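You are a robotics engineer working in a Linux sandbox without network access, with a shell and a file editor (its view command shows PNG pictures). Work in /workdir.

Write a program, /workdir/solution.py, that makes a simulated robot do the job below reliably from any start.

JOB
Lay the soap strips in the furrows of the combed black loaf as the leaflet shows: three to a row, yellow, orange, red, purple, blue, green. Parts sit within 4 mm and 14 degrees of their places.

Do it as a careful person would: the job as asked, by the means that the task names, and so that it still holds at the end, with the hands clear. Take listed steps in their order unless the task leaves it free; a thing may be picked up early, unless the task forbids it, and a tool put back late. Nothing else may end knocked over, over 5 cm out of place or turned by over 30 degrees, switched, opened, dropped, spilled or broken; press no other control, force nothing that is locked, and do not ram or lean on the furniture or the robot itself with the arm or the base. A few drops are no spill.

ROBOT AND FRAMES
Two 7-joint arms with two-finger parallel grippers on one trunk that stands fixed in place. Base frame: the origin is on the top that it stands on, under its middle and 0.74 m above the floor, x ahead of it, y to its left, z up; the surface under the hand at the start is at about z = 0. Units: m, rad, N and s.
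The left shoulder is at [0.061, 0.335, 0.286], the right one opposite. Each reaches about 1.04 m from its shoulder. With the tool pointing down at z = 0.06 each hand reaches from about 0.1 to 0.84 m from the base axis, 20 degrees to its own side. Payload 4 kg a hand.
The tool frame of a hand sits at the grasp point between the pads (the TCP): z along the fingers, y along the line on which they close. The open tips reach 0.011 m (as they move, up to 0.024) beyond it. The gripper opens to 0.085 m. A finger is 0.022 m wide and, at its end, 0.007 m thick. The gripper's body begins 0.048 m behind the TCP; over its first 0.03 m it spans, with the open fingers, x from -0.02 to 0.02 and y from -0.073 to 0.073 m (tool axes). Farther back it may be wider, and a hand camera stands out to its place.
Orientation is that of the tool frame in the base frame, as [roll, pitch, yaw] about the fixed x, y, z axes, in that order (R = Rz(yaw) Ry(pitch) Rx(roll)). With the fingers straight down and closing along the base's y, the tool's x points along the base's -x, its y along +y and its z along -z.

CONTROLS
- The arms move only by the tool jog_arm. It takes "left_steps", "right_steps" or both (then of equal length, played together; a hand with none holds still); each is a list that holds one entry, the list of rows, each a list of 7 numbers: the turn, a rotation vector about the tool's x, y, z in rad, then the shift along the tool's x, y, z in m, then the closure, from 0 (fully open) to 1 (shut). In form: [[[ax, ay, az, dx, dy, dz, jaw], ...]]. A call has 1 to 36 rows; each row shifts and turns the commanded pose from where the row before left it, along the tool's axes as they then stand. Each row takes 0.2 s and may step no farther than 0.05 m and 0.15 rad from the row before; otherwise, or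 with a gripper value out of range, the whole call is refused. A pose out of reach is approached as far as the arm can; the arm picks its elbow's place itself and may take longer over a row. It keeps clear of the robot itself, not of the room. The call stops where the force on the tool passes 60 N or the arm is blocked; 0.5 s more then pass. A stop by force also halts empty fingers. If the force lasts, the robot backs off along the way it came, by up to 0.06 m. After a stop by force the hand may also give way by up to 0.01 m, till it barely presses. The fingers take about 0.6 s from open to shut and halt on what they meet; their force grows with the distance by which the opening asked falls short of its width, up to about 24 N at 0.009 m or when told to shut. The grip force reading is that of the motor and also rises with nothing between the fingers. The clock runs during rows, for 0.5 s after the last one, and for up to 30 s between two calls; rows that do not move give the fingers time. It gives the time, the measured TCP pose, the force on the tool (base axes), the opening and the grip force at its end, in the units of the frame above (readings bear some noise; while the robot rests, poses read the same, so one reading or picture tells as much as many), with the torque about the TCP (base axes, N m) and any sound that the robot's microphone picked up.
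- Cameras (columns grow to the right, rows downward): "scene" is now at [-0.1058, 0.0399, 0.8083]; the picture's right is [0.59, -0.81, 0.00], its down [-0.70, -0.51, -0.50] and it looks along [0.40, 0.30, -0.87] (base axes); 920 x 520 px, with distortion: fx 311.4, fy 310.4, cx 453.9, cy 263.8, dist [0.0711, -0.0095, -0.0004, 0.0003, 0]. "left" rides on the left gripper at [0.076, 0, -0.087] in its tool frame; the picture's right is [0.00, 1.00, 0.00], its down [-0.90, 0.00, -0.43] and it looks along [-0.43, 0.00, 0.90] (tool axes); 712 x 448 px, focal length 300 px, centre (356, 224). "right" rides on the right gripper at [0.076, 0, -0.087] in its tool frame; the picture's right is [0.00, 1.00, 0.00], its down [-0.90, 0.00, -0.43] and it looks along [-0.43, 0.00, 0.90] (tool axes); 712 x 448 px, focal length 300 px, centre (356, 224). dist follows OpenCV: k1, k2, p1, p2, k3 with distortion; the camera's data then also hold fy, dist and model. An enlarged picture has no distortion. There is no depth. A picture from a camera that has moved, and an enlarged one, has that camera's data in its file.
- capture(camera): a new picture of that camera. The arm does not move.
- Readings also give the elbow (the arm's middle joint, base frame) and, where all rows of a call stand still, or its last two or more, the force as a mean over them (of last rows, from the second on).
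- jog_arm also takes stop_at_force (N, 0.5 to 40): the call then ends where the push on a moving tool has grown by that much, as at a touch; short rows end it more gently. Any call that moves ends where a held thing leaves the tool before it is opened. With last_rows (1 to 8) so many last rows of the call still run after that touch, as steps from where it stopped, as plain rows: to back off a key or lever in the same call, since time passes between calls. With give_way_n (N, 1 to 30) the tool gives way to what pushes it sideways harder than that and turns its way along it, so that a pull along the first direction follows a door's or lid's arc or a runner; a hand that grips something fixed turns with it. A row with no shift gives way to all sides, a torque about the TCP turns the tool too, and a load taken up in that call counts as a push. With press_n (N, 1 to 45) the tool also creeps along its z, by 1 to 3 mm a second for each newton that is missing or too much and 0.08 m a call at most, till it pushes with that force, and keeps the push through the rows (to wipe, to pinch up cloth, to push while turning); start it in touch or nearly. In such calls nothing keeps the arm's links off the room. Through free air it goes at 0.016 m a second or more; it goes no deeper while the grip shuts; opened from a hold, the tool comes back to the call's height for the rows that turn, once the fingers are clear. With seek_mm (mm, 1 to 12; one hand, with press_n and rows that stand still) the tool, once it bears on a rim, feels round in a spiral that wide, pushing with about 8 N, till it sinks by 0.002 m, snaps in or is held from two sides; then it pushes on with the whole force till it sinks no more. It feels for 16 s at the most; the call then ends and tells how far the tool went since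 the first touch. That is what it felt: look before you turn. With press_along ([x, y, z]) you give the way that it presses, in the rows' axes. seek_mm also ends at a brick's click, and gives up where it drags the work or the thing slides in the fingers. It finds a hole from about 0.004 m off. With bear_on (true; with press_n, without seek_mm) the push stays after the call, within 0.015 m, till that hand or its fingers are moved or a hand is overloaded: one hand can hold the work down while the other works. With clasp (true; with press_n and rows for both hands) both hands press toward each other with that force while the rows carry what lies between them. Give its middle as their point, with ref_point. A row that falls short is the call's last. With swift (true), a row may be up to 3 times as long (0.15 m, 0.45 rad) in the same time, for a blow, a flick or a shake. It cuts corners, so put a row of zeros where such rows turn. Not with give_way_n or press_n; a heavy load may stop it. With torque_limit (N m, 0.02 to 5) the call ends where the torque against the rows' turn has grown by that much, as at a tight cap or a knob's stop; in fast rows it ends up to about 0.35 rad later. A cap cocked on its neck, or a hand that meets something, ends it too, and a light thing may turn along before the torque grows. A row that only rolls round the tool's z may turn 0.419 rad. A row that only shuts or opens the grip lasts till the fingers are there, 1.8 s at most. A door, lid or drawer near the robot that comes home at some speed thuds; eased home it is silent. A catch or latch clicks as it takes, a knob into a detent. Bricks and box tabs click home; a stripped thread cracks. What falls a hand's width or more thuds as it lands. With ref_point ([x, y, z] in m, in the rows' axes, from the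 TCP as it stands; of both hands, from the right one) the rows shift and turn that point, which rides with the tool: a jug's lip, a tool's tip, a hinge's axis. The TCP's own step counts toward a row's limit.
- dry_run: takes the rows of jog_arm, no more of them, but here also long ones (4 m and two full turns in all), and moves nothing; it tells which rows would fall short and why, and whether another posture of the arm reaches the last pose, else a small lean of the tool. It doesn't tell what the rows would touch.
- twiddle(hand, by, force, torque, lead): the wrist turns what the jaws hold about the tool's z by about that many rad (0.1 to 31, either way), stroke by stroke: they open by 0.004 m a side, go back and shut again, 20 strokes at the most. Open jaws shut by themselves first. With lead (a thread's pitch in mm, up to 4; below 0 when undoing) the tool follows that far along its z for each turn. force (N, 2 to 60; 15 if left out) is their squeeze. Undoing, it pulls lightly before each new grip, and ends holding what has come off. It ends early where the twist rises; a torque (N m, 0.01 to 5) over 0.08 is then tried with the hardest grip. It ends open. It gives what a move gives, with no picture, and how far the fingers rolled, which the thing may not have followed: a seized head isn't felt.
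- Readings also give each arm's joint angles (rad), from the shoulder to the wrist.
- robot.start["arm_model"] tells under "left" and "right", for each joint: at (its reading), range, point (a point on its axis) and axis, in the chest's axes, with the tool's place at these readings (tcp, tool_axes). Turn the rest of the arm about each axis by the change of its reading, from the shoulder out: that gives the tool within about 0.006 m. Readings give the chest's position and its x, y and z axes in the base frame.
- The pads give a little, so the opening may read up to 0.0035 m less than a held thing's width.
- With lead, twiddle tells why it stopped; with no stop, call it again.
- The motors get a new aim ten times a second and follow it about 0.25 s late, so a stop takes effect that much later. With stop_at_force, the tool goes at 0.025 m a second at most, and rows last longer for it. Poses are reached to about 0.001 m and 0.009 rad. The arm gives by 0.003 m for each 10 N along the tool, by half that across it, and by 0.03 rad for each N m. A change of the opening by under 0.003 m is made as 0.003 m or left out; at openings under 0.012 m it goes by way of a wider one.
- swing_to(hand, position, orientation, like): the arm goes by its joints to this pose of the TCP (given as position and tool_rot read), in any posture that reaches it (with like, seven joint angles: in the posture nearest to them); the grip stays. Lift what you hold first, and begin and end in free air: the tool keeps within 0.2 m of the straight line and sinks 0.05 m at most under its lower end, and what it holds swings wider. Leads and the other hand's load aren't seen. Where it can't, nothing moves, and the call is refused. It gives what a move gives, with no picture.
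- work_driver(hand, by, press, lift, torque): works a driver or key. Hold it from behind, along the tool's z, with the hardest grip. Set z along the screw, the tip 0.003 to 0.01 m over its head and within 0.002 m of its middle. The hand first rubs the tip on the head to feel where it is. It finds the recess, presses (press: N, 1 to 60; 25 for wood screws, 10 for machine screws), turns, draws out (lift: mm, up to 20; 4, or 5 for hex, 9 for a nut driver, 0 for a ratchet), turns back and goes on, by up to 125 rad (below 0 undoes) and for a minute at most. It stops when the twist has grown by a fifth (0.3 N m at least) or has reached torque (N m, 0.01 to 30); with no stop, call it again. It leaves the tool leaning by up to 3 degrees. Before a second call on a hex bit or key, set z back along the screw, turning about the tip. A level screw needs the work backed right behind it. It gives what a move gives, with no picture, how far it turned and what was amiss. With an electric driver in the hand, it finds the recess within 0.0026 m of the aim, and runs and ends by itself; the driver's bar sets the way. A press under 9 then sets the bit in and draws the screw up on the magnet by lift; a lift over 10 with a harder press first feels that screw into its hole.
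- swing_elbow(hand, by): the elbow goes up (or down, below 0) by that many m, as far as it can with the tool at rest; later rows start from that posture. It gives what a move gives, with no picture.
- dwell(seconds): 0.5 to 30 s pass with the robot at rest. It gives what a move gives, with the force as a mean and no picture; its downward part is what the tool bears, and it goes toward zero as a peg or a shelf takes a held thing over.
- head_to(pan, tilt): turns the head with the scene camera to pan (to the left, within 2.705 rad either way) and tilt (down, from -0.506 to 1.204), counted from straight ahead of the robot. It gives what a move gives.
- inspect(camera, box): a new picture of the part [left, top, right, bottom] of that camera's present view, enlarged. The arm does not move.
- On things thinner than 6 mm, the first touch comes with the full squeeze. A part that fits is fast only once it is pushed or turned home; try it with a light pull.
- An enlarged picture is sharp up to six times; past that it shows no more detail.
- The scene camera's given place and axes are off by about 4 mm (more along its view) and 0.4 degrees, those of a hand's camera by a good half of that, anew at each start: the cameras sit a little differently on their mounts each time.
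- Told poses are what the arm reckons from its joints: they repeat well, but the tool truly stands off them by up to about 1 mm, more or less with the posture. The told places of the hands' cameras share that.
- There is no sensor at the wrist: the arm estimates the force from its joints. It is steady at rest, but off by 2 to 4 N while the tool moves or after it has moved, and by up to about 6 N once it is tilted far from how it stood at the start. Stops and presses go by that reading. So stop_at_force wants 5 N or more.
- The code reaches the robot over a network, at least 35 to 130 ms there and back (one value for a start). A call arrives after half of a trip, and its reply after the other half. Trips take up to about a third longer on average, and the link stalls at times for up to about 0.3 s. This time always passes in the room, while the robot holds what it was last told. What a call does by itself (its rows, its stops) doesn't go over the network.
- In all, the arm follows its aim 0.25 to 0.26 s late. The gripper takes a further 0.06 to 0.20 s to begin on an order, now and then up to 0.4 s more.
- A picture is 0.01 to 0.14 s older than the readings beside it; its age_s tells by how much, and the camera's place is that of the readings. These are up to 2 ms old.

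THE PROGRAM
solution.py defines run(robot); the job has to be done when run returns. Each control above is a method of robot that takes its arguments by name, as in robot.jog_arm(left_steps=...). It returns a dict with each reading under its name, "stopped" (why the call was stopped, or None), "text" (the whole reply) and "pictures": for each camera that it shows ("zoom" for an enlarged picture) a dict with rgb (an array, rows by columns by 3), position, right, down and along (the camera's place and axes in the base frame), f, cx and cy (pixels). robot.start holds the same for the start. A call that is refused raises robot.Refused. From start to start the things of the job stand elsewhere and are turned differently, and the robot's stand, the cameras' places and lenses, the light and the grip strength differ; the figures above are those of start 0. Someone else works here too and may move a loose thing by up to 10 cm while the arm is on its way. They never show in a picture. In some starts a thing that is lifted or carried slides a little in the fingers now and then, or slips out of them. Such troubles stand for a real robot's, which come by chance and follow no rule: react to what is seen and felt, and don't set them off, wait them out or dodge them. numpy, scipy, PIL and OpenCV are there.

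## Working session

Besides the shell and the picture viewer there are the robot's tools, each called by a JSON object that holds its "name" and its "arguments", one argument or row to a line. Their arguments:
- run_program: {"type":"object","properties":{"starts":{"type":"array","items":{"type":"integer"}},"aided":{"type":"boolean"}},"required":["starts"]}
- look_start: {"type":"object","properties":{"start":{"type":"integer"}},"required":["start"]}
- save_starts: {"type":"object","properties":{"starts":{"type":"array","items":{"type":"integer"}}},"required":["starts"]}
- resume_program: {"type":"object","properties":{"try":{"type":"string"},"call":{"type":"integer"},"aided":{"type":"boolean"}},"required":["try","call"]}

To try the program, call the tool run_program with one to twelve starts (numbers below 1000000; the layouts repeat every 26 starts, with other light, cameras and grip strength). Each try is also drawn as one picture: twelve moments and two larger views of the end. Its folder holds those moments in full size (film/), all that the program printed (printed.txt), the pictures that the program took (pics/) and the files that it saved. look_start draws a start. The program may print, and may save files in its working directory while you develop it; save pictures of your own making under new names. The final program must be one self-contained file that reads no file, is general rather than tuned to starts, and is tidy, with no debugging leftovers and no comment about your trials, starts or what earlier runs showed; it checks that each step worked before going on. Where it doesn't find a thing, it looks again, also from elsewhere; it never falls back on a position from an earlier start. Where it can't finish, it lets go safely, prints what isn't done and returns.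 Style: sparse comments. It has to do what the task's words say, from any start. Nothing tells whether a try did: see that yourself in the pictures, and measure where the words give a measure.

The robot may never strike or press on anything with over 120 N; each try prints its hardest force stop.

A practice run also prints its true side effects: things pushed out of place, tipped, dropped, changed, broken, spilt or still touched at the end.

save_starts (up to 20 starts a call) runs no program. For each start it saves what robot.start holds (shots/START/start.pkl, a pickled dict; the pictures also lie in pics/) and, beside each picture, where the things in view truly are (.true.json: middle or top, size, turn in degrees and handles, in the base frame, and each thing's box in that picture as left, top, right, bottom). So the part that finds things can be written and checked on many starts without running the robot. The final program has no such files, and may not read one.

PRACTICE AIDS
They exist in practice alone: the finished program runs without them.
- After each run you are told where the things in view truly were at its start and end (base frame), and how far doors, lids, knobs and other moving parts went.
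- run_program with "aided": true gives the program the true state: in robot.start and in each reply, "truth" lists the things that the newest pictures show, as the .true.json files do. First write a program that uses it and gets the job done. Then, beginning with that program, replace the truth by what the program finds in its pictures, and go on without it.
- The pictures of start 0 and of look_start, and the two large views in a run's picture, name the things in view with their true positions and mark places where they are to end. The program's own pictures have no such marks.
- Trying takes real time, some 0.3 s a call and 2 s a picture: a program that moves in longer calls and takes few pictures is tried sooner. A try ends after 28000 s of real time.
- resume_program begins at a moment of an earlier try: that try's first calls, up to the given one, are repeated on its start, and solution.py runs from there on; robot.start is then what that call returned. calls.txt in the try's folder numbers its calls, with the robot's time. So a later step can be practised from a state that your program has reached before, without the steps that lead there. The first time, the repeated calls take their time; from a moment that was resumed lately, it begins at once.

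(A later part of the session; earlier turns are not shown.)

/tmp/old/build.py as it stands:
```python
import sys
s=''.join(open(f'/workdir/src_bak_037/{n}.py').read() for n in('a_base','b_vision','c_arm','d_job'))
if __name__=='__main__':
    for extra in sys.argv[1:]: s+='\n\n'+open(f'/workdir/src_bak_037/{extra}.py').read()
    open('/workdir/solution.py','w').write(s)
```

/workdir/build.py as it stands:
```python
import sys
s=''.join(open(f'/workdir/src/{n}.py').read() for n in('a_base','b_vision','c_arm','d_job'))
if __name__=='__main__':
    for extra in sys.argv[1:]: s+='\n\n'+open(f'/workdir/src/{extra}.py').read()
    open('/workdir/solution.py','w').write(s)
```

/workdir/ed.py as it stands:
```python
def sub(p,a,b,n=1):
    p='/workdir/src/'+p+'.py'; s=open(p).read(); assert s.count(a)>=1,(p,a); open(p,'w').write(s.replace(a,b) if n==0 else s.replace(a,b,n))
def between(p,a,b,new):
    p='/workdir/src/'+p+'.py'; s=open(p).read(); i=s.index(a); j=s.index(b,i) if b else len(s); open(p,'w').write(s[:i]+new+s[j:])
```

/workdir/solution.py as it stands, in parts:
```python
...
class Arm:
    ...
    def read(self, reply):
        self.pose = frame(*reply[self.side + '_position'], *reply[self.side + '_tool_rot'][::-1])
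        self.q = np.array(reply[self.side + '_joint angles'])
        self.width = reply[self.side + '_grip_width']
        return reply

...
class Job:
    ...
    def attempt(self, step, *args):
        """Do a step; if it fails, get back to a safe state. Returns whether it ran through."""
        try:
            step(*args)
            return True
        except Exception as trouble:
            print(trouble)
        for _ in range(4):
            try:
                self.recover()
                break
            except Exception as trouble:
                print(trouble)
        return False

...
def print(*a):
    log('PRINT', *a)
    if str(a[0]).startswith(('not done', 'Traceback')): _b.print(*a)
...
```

```bash
cd /workdir && cut -c1-260 runs/043_start144/log.txt | sed -n 1,60p; echo ======; cut -c1-220 runs/043_start164/log.txt | sed -n 1,62p;  cut -c1-220 runs/043_start164/log.txt | sed -n 238,275p
```

```text
[   0    0.0] calibrate left
[   0    0.0] park right
[  20   22.4]   mould [0.3885 0.0811] 0.16 mount [-0.0005 -0.001  -0.0051 -0.0072  0.0005 -0.0094] cast [1.0379 1.0139 0.9482] views 6
[  20   22.4] survey
[  23   29.2]   known 18 seen 0.5 True yellow(0.241,0.380,1) purple(0.229,0.344,2) green(0.258,0.263,175) yellow(0.269,0.150,25) orange(0.246,0.211,176) blue(0.384,-0.220,158) purple(0.388,0.366,164) red(0.463,-0.187,84) yellow(0.475,0.334,94) red(0.487,0.120,
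[  23   29.2] drag yellow(0.241,0.380,1)
[  23   29.2] rake yellow(0.241,0.380,1)
[  23   29.2] look_at yellow(0.241,0.380,1) left
[  26   56.0]   rake TROUBLE a yellow strip lies out of reach
[  26   56.0]   drag TROUBLE a yellow strip lies out of reach
[  26   56.0] PRINT a yellow strip lies out of reach
[  26   56.0] recover
[  29   59.3] drag red(0.487,0.120,78)
[  29   59.3] pick yellow(0.476,0.337,94)
[  37   80.7]   -> <left direct=False gap=0 w=0.0129 at=0.022 p=0 r=0> held [0.022 0.   ] q [-0.145  0.494 -0.113  1.887  0.086  0.764  1.47 ]
[  37   80.7] set_down left list
[  44   92.8] drag red(0.487,0.120,78)
[  44   92.8] look_at red(0.487,0.120,78) left
[  47  102.5] drag red(0.486,0.121,76)
[  56  134.6] drag yellow(0.242,0.382,1)
[  56  134.6] pick purple(0.230,0.345,2)
[  56  134.6] park left
[  68  176.9]   -> <right direct=False gap=0 w=0.0133 at=-0.030 p=0 r=10> held [ 0.03 -0.  ] q [ 1.304  0.888 -0.065  1.105 -0.002  0.984 -1.306]
[  68  176.9] set_down right list
[  75  187.5] calibrate right
[  93  206.5]   mould [0.3888 0.0806] 0.26 mount [-0.0023 -0.0011 -0.0039 -0.0022 -0.0002 -0.0019] cast [1.0518 1.0024 0.9457] views 6
[  93  206.5] pick yellow(0.540,-0.219,121)
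[ 100  215.2]     ends [1.2 0.6]
[ 101  216.9]   -> <right direct=True gap=0 w=0.0129 at=-0.030 p=0 r=0> held [ 0.0309 -0.0001] q [-0.136  0.707 -0.501  1.571  0.387  0.962  1.62 ]
[ 101  216.9] lay <right direct=True gap=0 w=0.0129 at=-0.030 p=0 r=0> (0, 0)
[ 104  220.4]     ends [-0.2 -1.2]
[ 106  223.0]     ends [ 0.2 -0.6]
[ 110  227.0]     ends [-0.  -1.4]
[ 111  227.0]   POSTURE  True False -0.3 true [1.1 0.5] z 0.099 yaw -90.0 tilt 0
[ 111  227.0]   judge (0, 0) True true [ 1.1 -0.2] z 0.099 yaw -90.0 tilt 0
[ 111  227.0] pick yellow(0.269,0.150,25)
[ 119  237.5]     ends [-0.4 -0.6]
[ 120  239.1]   -> <right direct=True gap=0 w=0.0129 at=-0.030 p=0 r=0> held [ 0.0295 -0.0002] q [ 1.103  0.653 -0.148  1.58   0.113  0.922 -0.885]
[ 120  239.1] lay <right direct=True gap=0 w=0.0129 at=-0.030 p=0 r=0> (0, 1)
[ 123  243.0]     ends [ 0.6 -0.4]
[ 125  245.6]     ends [0.8 nan]
[ 128  248.4]     ends [ 0.8 -1. ]
[ 129  248.4]   POSTURE  True False -0.0 true [1.  0.2] z 0.099 yaw -90.0 tilt 0
[ 129  248.4]   judge (0, 1) True true [1.  0.1] z 0.099 yaw -90.0 tilt 0
[ 129  248.4] pick yellow(0.240,0.377,1)
[ 136  259.0]   -> <right direct=False gap=0 w=0.0129 at=0.022 p=0 r=5> held [0.022 0.   ] q [ 1.171  1.234 -0.62   0.419  0.564  1.477  1.754]
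[ 136  259.0] set_down right
[ 143  267.2] pick yellow(0.239,0.139,31)
[ 150  273.5]     ends [1.2 0.8]
[ 151  275.2]   -> <right direct=True gap=0 w=0.0129 at=0.030 p=0 r=0> held [ 0.031  -0.0002] q [ 0.738  0.838 -0.785  1.471  0.63   1.091  2.023]
[ 151  275.2] lay <right direct=True gap=0 w=0.0129 at=0.030 p=0 r=0> (0, 2)
[ 154  279.4]     ends [ 0.2 -0.8]
[ 156  282.1]     ends [0.4 nan]
[ 159  285.1]     ends [-0. nan]
[ 160  285.1]   POSTURE  True False -1.0 true [ 1.6 -0.3] z 0.099 yaw -90.0 tilt 0
[ 160  285.1]   judge (0, 2) True true [ 1.6 -0.3] z 0.099 yaw -90.0 tilt 0
[ 160  285.1] pick orange(0.248,0.211,175)
[ 167  293.6]     ends [0.4 0.2]
[ 168  295.3]   -> <right direct=True gap=0 w=0.0129 at=0.030 p=0 r=0> held [ 0.0303 -0.0002] q [ 1.346  0.771  0.106  1.321 -0.084  1.058 -1.3  ]
[ 168  295.3] lay <right direct=True gap=0 w=0.0129 at=0.030 p=0 r=0> (1, 0)
======
[   0    0.0] calibrate left
[   0    0.0] park right
[  20   25.1]   mould [0.3897 0.0805] 0.14 mount [-0.0009 -0.0011  0.0016  0.0021  0.0002  0.002 ] cast [0.9768 0.9977 1.0252] views 6
[  20   25.1] survey
[  23   32.1]   known 18 seen 0.5 True green(0.519,0.157,90) green(0.223,0.259,2) blue(0.223,0.209,12) blue(0.393,-0.256,2) red(0.240,0.141,1) yellow(0.361,0.378,167) purple(0.177,0.388,14) yellow(0.304,0.318,159) orange
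[  23   32.1] drag green(0.519,0.157,90)
[  23   32.1] rake green(0.519,0.157,90)
[  23   32.1] pick blue(0.211,-0.140,19)
[  23   32.1]   -> None 
[  23   32.1] drag green(0.519,0.157,90)
[  23   32.1] rake green(0.519,0.157,90)
[  23   32.1] pick red(0.148,-0.267,14)
[  23   32.1] look_at red(0.148,-0.267,14) left
[  26   37.9]   -> None 
[  26   37.9] drag green(0.519,0.157,90)
[  26   37.9] rake green(0.519,0.157,90)
[  26   37.9] pick blue(0.211,-0.140,19)
[  26   37.9]   -> None 
[  26   37.9] drag green(0.519,0.157,90)
[  26   37.9] rake green(0.519,0.157,90)
[  26   37.9] pick red(0.149,-0.266,14)
[  26   37.9] look_at red(0.149,-0.266,14) left
[  29   43.3]   -> None 
[  29   43.3] drag green(0.519,0.157,90)
[  29   43.3] rake green(0.519,0.157,90)
[  29   43.3] pick purple(0.092,0.163,128)
[  37   64.3]   -> <left direct=False gap=0 w=0.0129 at=-0.052 p=51 r=0> held [ 0.013 -0.   ] q [ 0.449  1.361 -1.216  1.583  0.593  1.7    2.155]
[  42   88.7] set_down left
[  49  101.5] look_at green(0.496,0.157,90) left
[  52  107.6] drag blue(0.394,-0.255,1)
[  60  133.7] drag green(0.495,0.157,92)
[  69  160.6] drag green(0.498,0.247,85)
[  69  160.6] look_at green(0.498,0.247,85) left
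[  72  170.7] forget green(0.478,0.276,92)
[  72  170.7] drag green(0.498,0.248,86)
[  81  197.4] drag green(0.482,0.129,86)
[  81  197.4] look_at green(0.482,0.129,86) left
[  84  204.6] forget green(0.482,0.129,86)
[  84  204.6] drag green(0.490,0.172,85)
[  84  204.6] pick orange(0.483,-0.148,100)
[  93  230.6]   -> <left direct=False gap=0 w=0.0129 at=-0.030 p=0 r=0> held [ 0.03 -0.  ] q [ 0.88   1.014  0.03   0.808 -0.026  1.318 -2.609]
[  93  230.6] set_down left list
[ 100  241.1] drag green(0.490,0.172,85)
[ 100  241.1] look_at green(0.490,0.172,85) left
[ 103  250.4] pick yellow(0.089,-0.160,77)
[ 111  264.3]     ends [-0.2 -0.4]
[ 112  266.1]   -> <left direct=True gap=0 w=0.0129 at=0.030 p=0 r=0> held [0.0297 0.    ] q [ 0.976  0.737 -0.833  1.716  0.642  0.979 -0.257]
[ 112  266.1] lay <left direct=True gap=0 w=0.0129 at=0.030 p=0 r=0> (0, 0)
[ 115  268.5]     ends [0.4 1. ]
[ 117  271.3]     ends [ 0.4 -0.4]
[ 123  277.6]     ends [1.2 1. ]
[ 124  277.6]   POSTURE  True False 0.5 true [0.1 0.8] z 0.099 yaw 90.0 tilt 0
[ 124  277.6]   judge (0, 0) True true [ 0.1 -0.3] z 0.099 yaw 90.0 tilt 0
[ 124  277.6] pick yellow(0.361,0.379,168)
[ 133  294.9]     ends [0.8 0. ]
[ 134  296.7]   -> <left direct=True gap=0 w=0.0129 at=-0.030 p=0 r=0> held [0.0304 0.    ] q [ 0.059  0.349  0.244  2.152 -0.138  0.654 -2.641]
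[ 134  296.7] lay <left direct=True gap=0 w=0.0129 at=-0.030 p=0 r=0> (0, 1)
[ 137  300.1]     ends [ 0.2 -0.8]
[ 139  302.9]     ends [0.2 nan]
[ 142  305.9]     ends [0.4 nan]
[ 143  305.9]   POSTURE  True False -0.3 true [ 0.1 -1.1] z 0.099 yaw -90.0 tilt 0
[ 143  305.9]   judge (0, 1) True true [ 0.  -0.7] z 0.099 yaw -90.0 tilt 0
[ 562  854.3]     ends [ 1.  -0.4]
[ 563  854.3]   POSTURE  True False 1.8 
[ 563  854.3]   judge (5, 1) True 
[ 563  854.3] pick green(0.490,0.173,85)
[ 563  854.3] drag green(0.490,0.173,85)
[ 563  854.3] look_at green(0.490,0.173,85) right
[ 566  860.1]   -> None 
[ 566  860.1] pick green(0.490,0.172,85)
[ 566  860.1] drag green(0.490,0.172,85)
[ 577  896.5]   -> None 
[ 577  896.5] pick green(0.470,-0.087,85)
[ 580  901.9]   -> None 
[ 580  901.9] pick green(0.472,-0.079,85)
[ 588  919.2]   -> <right direct=False gap=0 w=0.0132 at=-0.046 p=36 r=-8> held [-0.0193  0.    ] q [ 0.29   0.546  0.367  2.211 -1.41   0.801 -0.452]
[ 588  919.2] set_down right
[ 595  929.4] pick green(0.209,0.019,122)
[ 599  936.0]   POSTURE  True False 0.1 
[ 603  941.1]     ends [-0.6 -0.6]
[ 604  942.9]   -> <right direct=True gap=0 w=0.0129 at=-0.030 p=0 r=0> held [ 0.0294 -0.0006] q [ 0.925  0.41  -0.209  2.051  0.115  0.691  0.925]
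[ 604  942.9] lay <right direct=True gap=0 w=0.0129 at=-0.030 p=0 r=0> (5, 2)
[ 607  944.9]     ends [-0.   0.2]
[ 609  947.1]     ends [0.2 nan]
[ 612  950.2]     ends [-0.4 -2.2]
[ 613  950.2]   POSTURE  True False 0.8 
[ 613  950.2]   judge (5, 2) True 
[ 613  950.2] tidy_loaf
[ 619  956.4] park right
[ 621  964.2] END {'dry_run': 97, 'jog_arm': 359, 'capture': 146, 'inspect': 19} cpu 98
```

View /workdir/runs/043_start164/film.png

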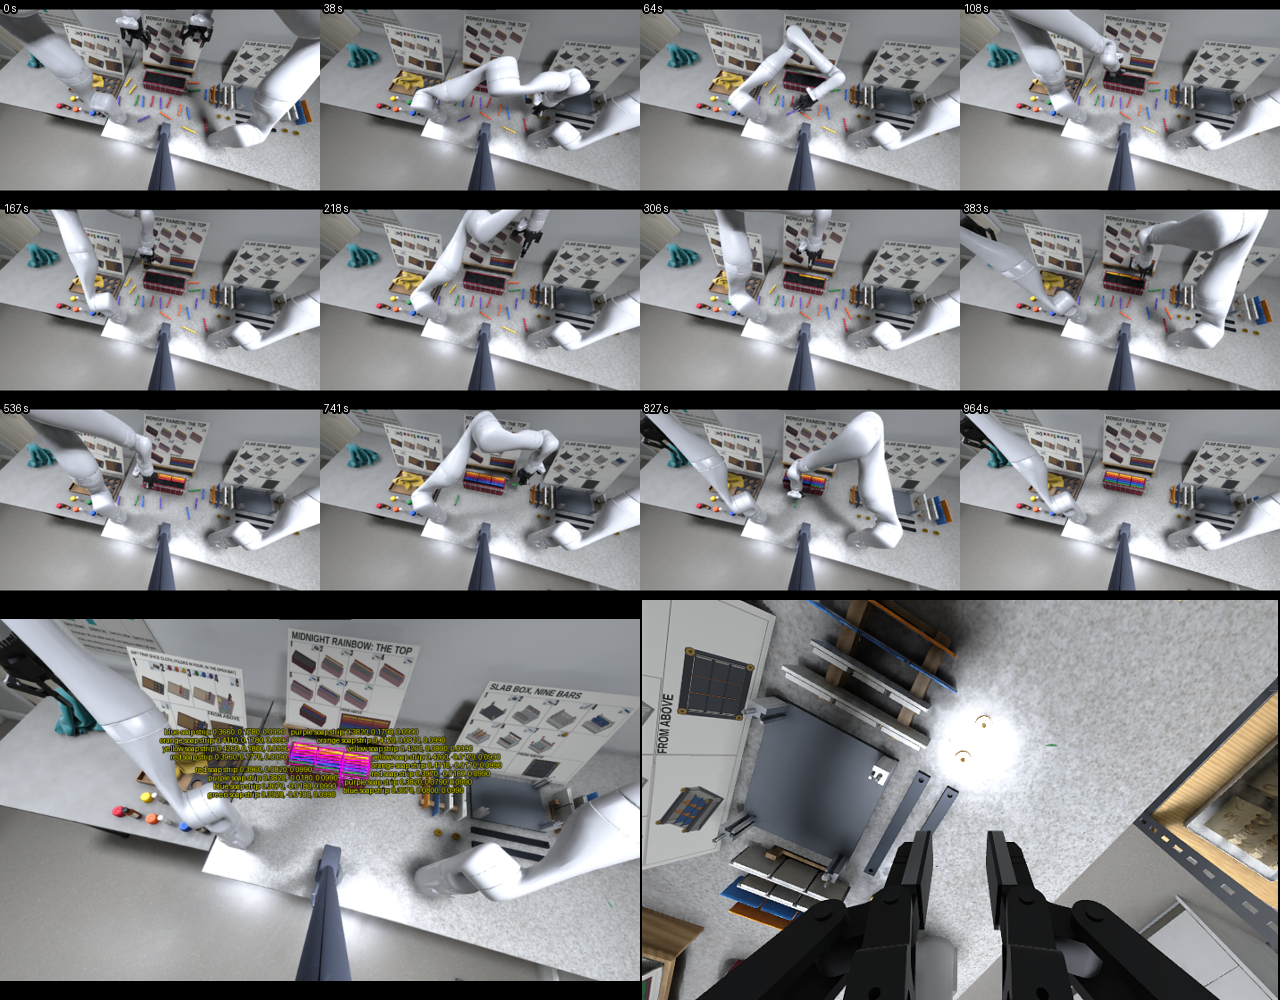

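```bash
cd /workdir && cp -r src src_bak_043 && python - <<'E'
from ed import *
sub('d_job',"print(trouble)","print('setback:', trouble)",0)
E
python build.py && wc -l solution.py && awk 'length>120' solution.py | wc -l && (python -m pyflakes solution.py 2>&1 | head); python - <<'E'
import ast,re,collections
src=open('solution.py').read()
t=ast.parse(src)
names=collections.Counter(re.findall(r'[A-Za-z_]\w*',src))
for n in ast.walk(t):
    if isinstance(n,(ast.FunctionDef,ast.ClassDef)) and names[n.name]<2: print('unused def',n.name)
    if isinstance(n,ast.Name) and isinstance(n.ctx,ast.Store) and names[n.id]<2: print('unused name',n.id)
    if isinstance(n,ast.Attribute) and isinstance(n.ctx,ast.Store) and names[n.attr]<2: print('unused attr',n.attr)
    if isinstance(n,(ast.Import,ast.ImportFrom)):
        for a in n.names:
            if names[(a.asname or a.name).split('.')[0]]<2: print('unused import',a.name)
# unused locals / args per function
for f in ast.walk(t):
    if isinstance(f,ast.FunctionDef):
        loads={n.id for n in ast.walk(f) if isinstance(n,ast.Name) and isinstance(n.ctx,ast.Load)}
        for n in ast.walk(f):
            if isinstance(n,ast.Name) and isinstance(n.ctx,ast.Store) and n.id not in loads and n.id!='_': print('local',f.name,n.id)
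        for a in f.args.args:
            if a.arg not in loads and a.arg!='self': print('arg',f.name,a.arg)
# attrs stored but never loaded
st={n.attr for n in ast.walk(t) if isinstance(n,ast.Attribute) and isinstance(n.ctx,ast.Store)}
ld={n.attr for n in ast.walk(t) if isinstance(n,ast.Attribute) and isinstance(n.ctx,ast.Load)}
print('stored only',st-ld)
E
grep -n -i "truth\|open(\|pickle\|trial\|start [0-9]\|debug\|TODO" solution.py; grep -c "#" solution.py; md5sum solution.py
```

```text
1894 solution.py
0
python3.13: No module named pyflakes
stored only set()
408:    trial = pixels[:, None] + (span * np.linspace(-1, 1, 81))[..., None] * across[:, None]
410:    inner, outer = (map_coordinates(redness, (trial + k * across[:, None])[..., ::-1].transpose(2, 0, 1), order=1)
415:    return SimpleNamespace(points=RIM_POINTS[which][found], pixels=trial[np.arange(len(at)), at][found],
37
b51ec43614183cd4e6c1f3c37f294b7a  solution.py
```

```bash
cd /workdir && cat src/c_arm.py; sed -n 90,122p src/b_vision.py
```

```text
# ---------------------------------------------------------------- arms

# Ways to get across: least height, share of the way drawn back toward the shoulder first, whether the arm is tucked in.
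ROUTES = ((0, 0, 0), (0.17, 0, 0), (0.21, 0, 0), (0.19, 0.2, 0), (0.27, 0, 0), (0.27, 0.3, 0),
          (0.27, 0, 1), (0.36, 0, 0), (0.36, 0.3, 1), (0.36, 0, 1))


class Arm:
    def __init__(self, robot, side):
        self.robot, self.side = robot, side
        start, model = robot.start, robot.start['arm_model'][side]
        chest = np.eye(4)
        chest[:3] = np.array([*start['chest axes'], start['chest position']]).T
        self.zero, self.pivots = np.array(model['at']), apply(chest, model['point'])
        axes = np.array(model['axis']) @ chest[:3, :3].T
        self.axes = axes / np.linalg.norm(axes, axis=1, keepdims=True)
        self.tool = np.eye(4)
        self.tool[:3, :3] = Rotation.from_matrix(chest[:3, :3] @ np.array(model['tool_axes']).T).as_matrix()
        self.tool[:3, 3] = apply(chest, [model['tcp']])[0]
        self.base = self.pivots[0, :2]
        self.column = Solid(frame(*self.base), 0, 0, 0, 0, 0, 0.29, 0.048)
        self.read(start)
        self.camera = inv(self.pose) @ camera_pose(start['pictures'][side])
        self.opening = min(self.width, SPAN)
        self.mount, self.cast, self.calibrated = np.zeros(6), None, False
        self.parked, self.held, self.load = False, None, None
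        self.asides = []   # where the camera has seen held strips, across the fingers

    def read(self, reply):
        self.pose = frame(*reply[self.side + '_position'], *reply[self.side + '_tool_rot'][::-1])
        self.q = np.array(reply[self.side + '_joint angles'])
        self.width = reply[self.side + '_grip_width']
        return reply

    def forward(self, q):
        """Tool poses, joint points and joint axes for rows of joint angles."""
        R, t = np.tile(np.eye(3), (len(q), 1, 1)), np.zeros((len(q), 3))
        points, axes = [], []
        for pivot, axis, angle in zip(self.pivots, self.axes, (q - self.zero).T[..., None, None]):
            points.append(R @ pivot + t)
            axes.append(R @ axis)
            K = np.cross(np.eye(3), axis)
            R = R @ (np.eye(3) + np.sin(angle) * K + (1 - np.cos(angle)) * K @ K)
            t = points[-1] - R @ pivot
        T = np.tile(np.eye(4), (len(q), 1, 1))
        T[:, :3, :3], T[:, :3, 3] = R, t
        return T @ self.tool, np.stack(points, 1), np.stack(axes, 1)

    def solve(self, poses, seed=None, slack=0.0):
        """Elbow-up joint angles for the poses, and whether they keep off the limits."""
        if seed is None:
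            wrist = poses[:, :2, 3] - 0.31 * poses[:, :2, 2] - self.base
            q = np.tile([0, 0.5, 0, 1.5, 0, 1.1, 0], (len(poses), 1))
            q[:, 0] = np.arctan2(wrist[:, 1], wrist[:, 0]) * self.axes[0, 2]
        else:
            q = np.array(np.broadcast_to(seed, (len(poses), 7)))
        free, miss = [0, 1, 3, 4, 5, 6], np.ones(len(poses))
        for _ in range(20):
            rest = np.flatnonzero(miss > 1e-4)
            if not len(rest):
                break
            T, points, axes = self.forward(q[rest])
            error = np.c_[poses[rest, :3, 3] - T[:, :3, 3],
                          0.3 * turns(poses[rest, :3, :3] @ T[:, :3, :3].swapaxes(1, 2))]
            J = np.concatenate([np.cross(axes, T[:, None, :3, 3] - points), 0.3 * axes], 2)[:, free]
            step = np.linalg.solve(J @ J.swapaxes(1, 2) + 1e-5 * np.eye(6), J @ error[..., None])[..., 0]
            q[np.ix_(rest, free)] += step / np.maximum(1, np.abs(step).max(1, keepdims=True) / 0.6)
            miss[rest] = np.linalg.norm(error, axis=1)
        if seed is None:
            q = (q + np.pi) % (2 * np.pi) - np.pi
        return q, (miss < 1e-3) & ((q + slack > (-2.7, -1, -1, 0.35, -2.0, 0.2, -3.4))
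                                   & (q - slack < (2.7, 1.7, 1, 2.47, 2.0, 1.98, 3.4))).all(1)

    def room(self, poses, solids, opening, load=None, q=None):
        """Clearance of the hand, of a strip in it, and, given joint angles, of the links."""
        least = hand_room(poses, solids, opening, load)
        return least if q is None else np.minimum(least, clearance(self.links(q)[:, 2:], 0.052, solids))

    def links(self, q):
        """Points along the upper arm and the forearm."""
        joints = self.forward(q)[1]
        return np.stack([joints[:, a] + t * (joints[:, b] - joints[:, a])
                         for a, b, ts in ((1, 3, (0, 0.3, 0.6, 0.8)), (3, 5, np.linspace(0, 1, 7))) for t in ts], 1)

    def body(self, radius=0.055):
        shoulder, elbow, wrist = self.forward(self.q[None])[1][0, [1, 3, 5]]
        return [capsule(shoulder, elbow, radius), capsule(elbow, wrist, radius),
                capsule(wrist, apply(self.pose, [(0, 0, -0.11)])[0], radius),
                Solid(self.pose, -0.025, 0.1, -0.065, 0.065, -0.18, -0.05),
                Solid(self.pose, -0.05, 0.05, -0.03, 0.03, -0.05, 0.03)]

    def effort(self, q, start=None):
        return (np.abs(q - (self.q if start is None else start)) * (1.5, 1.5, 0, 1, 1, 1, 1)).max(-1)

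    def across(self, a, b, stops, via):
        """A dense path from a to b and its joint angles: through the joints' stops, or by the corners in via."""
        q = np.concatenate([np.linspace(q0, q1, 150 + int(np.abs(q1 - q0).max() / 0.006))
                            for q0, q1 in zip(stops, stops[1:])])
        path, t = self.forward(q)[0], np.linspace(0, 1, len(q))
        path = shifted(path, np.outer(1 - t, (a - path[0])[:3, 3]) + np.outer(t, (b - path[-1])[:3, 3]))
        if via is not None:
            corners = np.array([a[:3, 3], *[(x, y, max(a[2, 3], b[2, 3])) for x, y, _ in via], b[:3, 3]])
            run = np.r_[0, np.cumsum(np.linalg.norm(np.diff(corners, axis=0), axis=1))]
            path[:, :3, 3] = np.transpose([np.interp(t * run[-1], run, c) for c in corners.T])
        path[0], path[-1] = a, b
        return path, q

    def route(self, goal, q_goal, solids, via=None):
        """Legs of free ways to the goal: straight up, across, straight down."""
        opening = max(self.opening, self.width)
        needed = min(self.room(np.stack([self.pose, goal]), solids, opening, self.held).min() - 0.002, 0.006)
        inward = np.r_[self.base - self.pose[:2, 3], 0]
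        for height, back, tuck in ROUTES if via is None else ROUTES[:3]:
            a, b = (raised(T, max(0, height - T[2, 3])) for T in (self.pose, goal))
            a = shifted(a, back * inward)
            (qa, qb), solved = self.solve(np.stack([a, b]), np.stack([self.q, q_goal]), np.inf)
            tucked = [np.array([q[0], 0.15, 0, 1.9, 0, 1.09, q[6]]) for q in (qa, qb)] * tuck
            path, q = self.across(a, b, [qa, *tucked, qb], via)
            some = thinned(path, 0.012, 0.08)
            q, solved = (q[some], solved) if via is None else self.solve(path[some], q[some], 0.05)
            if not solved.all() or self.room(path[some], solids, opening, self.held, q).min() < 0.018:
                continue
            legs = [line(self.pose, a), path, line(b, goal)]
            if all(self.room(leg[::3], solids, opening, self.held).min() >= needed for leg in legs[::2]):
                yield [leg for leg in legs if leg is path or len(leg) > 2]

    def rows(self, legs, step, turn):
        jaw = float(np.clip(1 - self.opening / SPAN, 0, 1))
        rows, last = [], self.pose
        for leg in legs:
            for pose in leg[thinned(leg, step, turn)[1:]]:
                change, last = inv(last) @ pose, pose
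                rows.append([*map(float, turns(change[:3, :3])), *map(float, change[:3, 3]), jaw])
            rows.append([0.0] * 6 + [jaw])
        return rows

    def can(self, legs):
        for coarse in (1, 1.5, 2, 3, 5, 8):
            rows = self.rows(legs, 0.04 * coarse, 0.125 * coarse)
            if len(rows) <= 36:
                try:
                    return 'fall short' not in self.robot.dry_run(**{self.side + '_steps': [rows]})['text']
                except self.robot.Refused:
                    break
        return False

    def jog(self, rows, **options):
        self.parked = False
        for i in range(0, len(rows), 36):
            reply = self.read(self.robot.jog_arm(**{self.side + '_steps': [rows[i:i + 36]]}, **options))
            if reply['stopped']:
                raise Trouble(f'{self.side} arm {reply["stopped"]}')
            if self.held is not None and self.width < 0.006:
                raise Trouble(f'the strip has slipped from the {self.side} hand')

    def follow(self, legs, step=0.04, **options):
        self.jog(self.rows(legs, step, 0.125), **options)
        if np.linalg.norm((self.pose - legs[-1][-1])[:3, 3]) > 0.004:
            self.grip(self.opening)
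        if np.linalg.norm((self.pose - legs[-1][-1])[:3, 3]) > 0.008:
            raise Trouble(f'{self.side} arm fell short')

    def move(self, goal, step=0.025, **options):
        self.follow([line(self.pose, goal)], step, **options)

    def settle(self, goal, within=0.0006):
        for _ in range(3):
            if np.abs((self.pose - goal)[:3, 3]).max() < within:
                break
            self.move(goal)

    def grip(self, opening):
        self.opening = opening
        self.jog(self.rows([self.pose[None]] * 2, 1, 1))

    def close_up(self, view, points):
        pixels = view.project(points)
        size = (view.width, view.height)
        return self.view([*(pixels.min(0) - 8).clip(0, size), *(pixels.max(0) + 8).clip(0, size)])

    def view(self, box=None):
        if box is None:
            picture = self.robot.capture(camera=self.side)['pictures'][self.side]
            self.pose = camera_pose(picture) @ inv(self.camera)
        else:
            picture = self.robot.inspect(camera=self.side, box=[int(b) for b in box])['pictures']['zoom']
        view = View(picture, self.pose, self.mount, self.width)
        if self.cast is None:
            self.cast = view.cast()
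        view.balance(self.cast)
        return view


    def balance(self, cast):
        hsv = cv2.cvtColor((self.rgb / cast).astype(np.float32), cv2.COLOR_RGB2HSV)
        self.hue, self.value = (hsv[..., 0] + 40) % 360 - 40, hsv[..., 2]
        self.saturation = np.minimum(hsv[..., 1], cv2.cvtColor(self.rgb, cv2.COLOR_RGB2HSV)[..., 1] + 0.03)

    def mask(self, colour, slack=5):
        low, high = COLOURS[colour]
        mask = (self.hue > low - slack) & (self.hue < high + slack) & (self.saturation > 0.27)
        mask &= self.saturation * self.value > 14
        return cv2.medianBlur(mask.astype(np.uint8), 3) > 0

    def glazed(self, colour):
        """The mask with the highlights inside it filled."""
        mask, size = self.mask(colour), 1 + 2 * int(0.003 * self.focal[0] / (self.eye[2] - RIM_Z))
        closed = cv2.morphologyEx(mask.astype(np.uint8), cv2.MORPH_CLOSE, np.ones((size, size))) > 0
        return mask | closed & (self.value > 150) & (self.saturation < 0.4)

    def chroma(self, colour):
        return self.mask(colour) * self.saturation * self.value


def spot_mould(view, centre, reach, yaws):
    """Best match of a crimson ring round something that is not bare bench: score, pose."""
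    step = 0.002
    xs, ys = (np.arange(c - r - 0.17, c + r + 0.17, step) for c, r in zip(centre, reach))
    points = np.stack([*np.meshgrid(xs, ys, indexing='ij'), np.full((len(xs), len(ys)), RIM_Z)], -1)
    u, v = view.project(points).astype(np.float32).transpose(2, 0, 1)
    top = cv2.remap(view.rgb / view.cast().astype(np.float32), u, v, cv2.INTER_LINEAR) + 4
    r, g, b = top.transpose(2, 0, 1)
    known = top.max(2) > 4.5
    crimson = (np.clip(((r - g) / r - 0.25) / 0.25, 0, 1) * (b > 0.9 * g)).astype(np.float32)
    filling = (known & (crimson < 0.3) & ((top.max(2) < 90) | (top.min(2) < 0.6 * top.max(2)))).astype(np.float32)
```

```bash
cd /workdir && sed -i 's/\btrial\b/probes/g' src/b_vision.py && python build.py && awk 'length>120' solution.py | wc -l && grep -n "probes" solution.py | cut -c1-140 && python -c "import ast;ast.parse(open('solution.py').read())" && md5sum solution.py && cp solution.py final_v1.py
```

```text
0
408:    probes = pixels[:, None] + (span * np.linspace(-1, 1, 81))[..., None] * across[:, None]
410:    inner, outer = (map_coordinates(redness, (probes + k * across[:, None])[..., ::-1].transpose(2, 0, 1), order=1)
415:    return SimpleNamespace(points=RIM_POINTS[which][found], pixels=probes[np.arange(len(at)), at][found],
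72ecde381aff9304418e056756910213  solution.py
```

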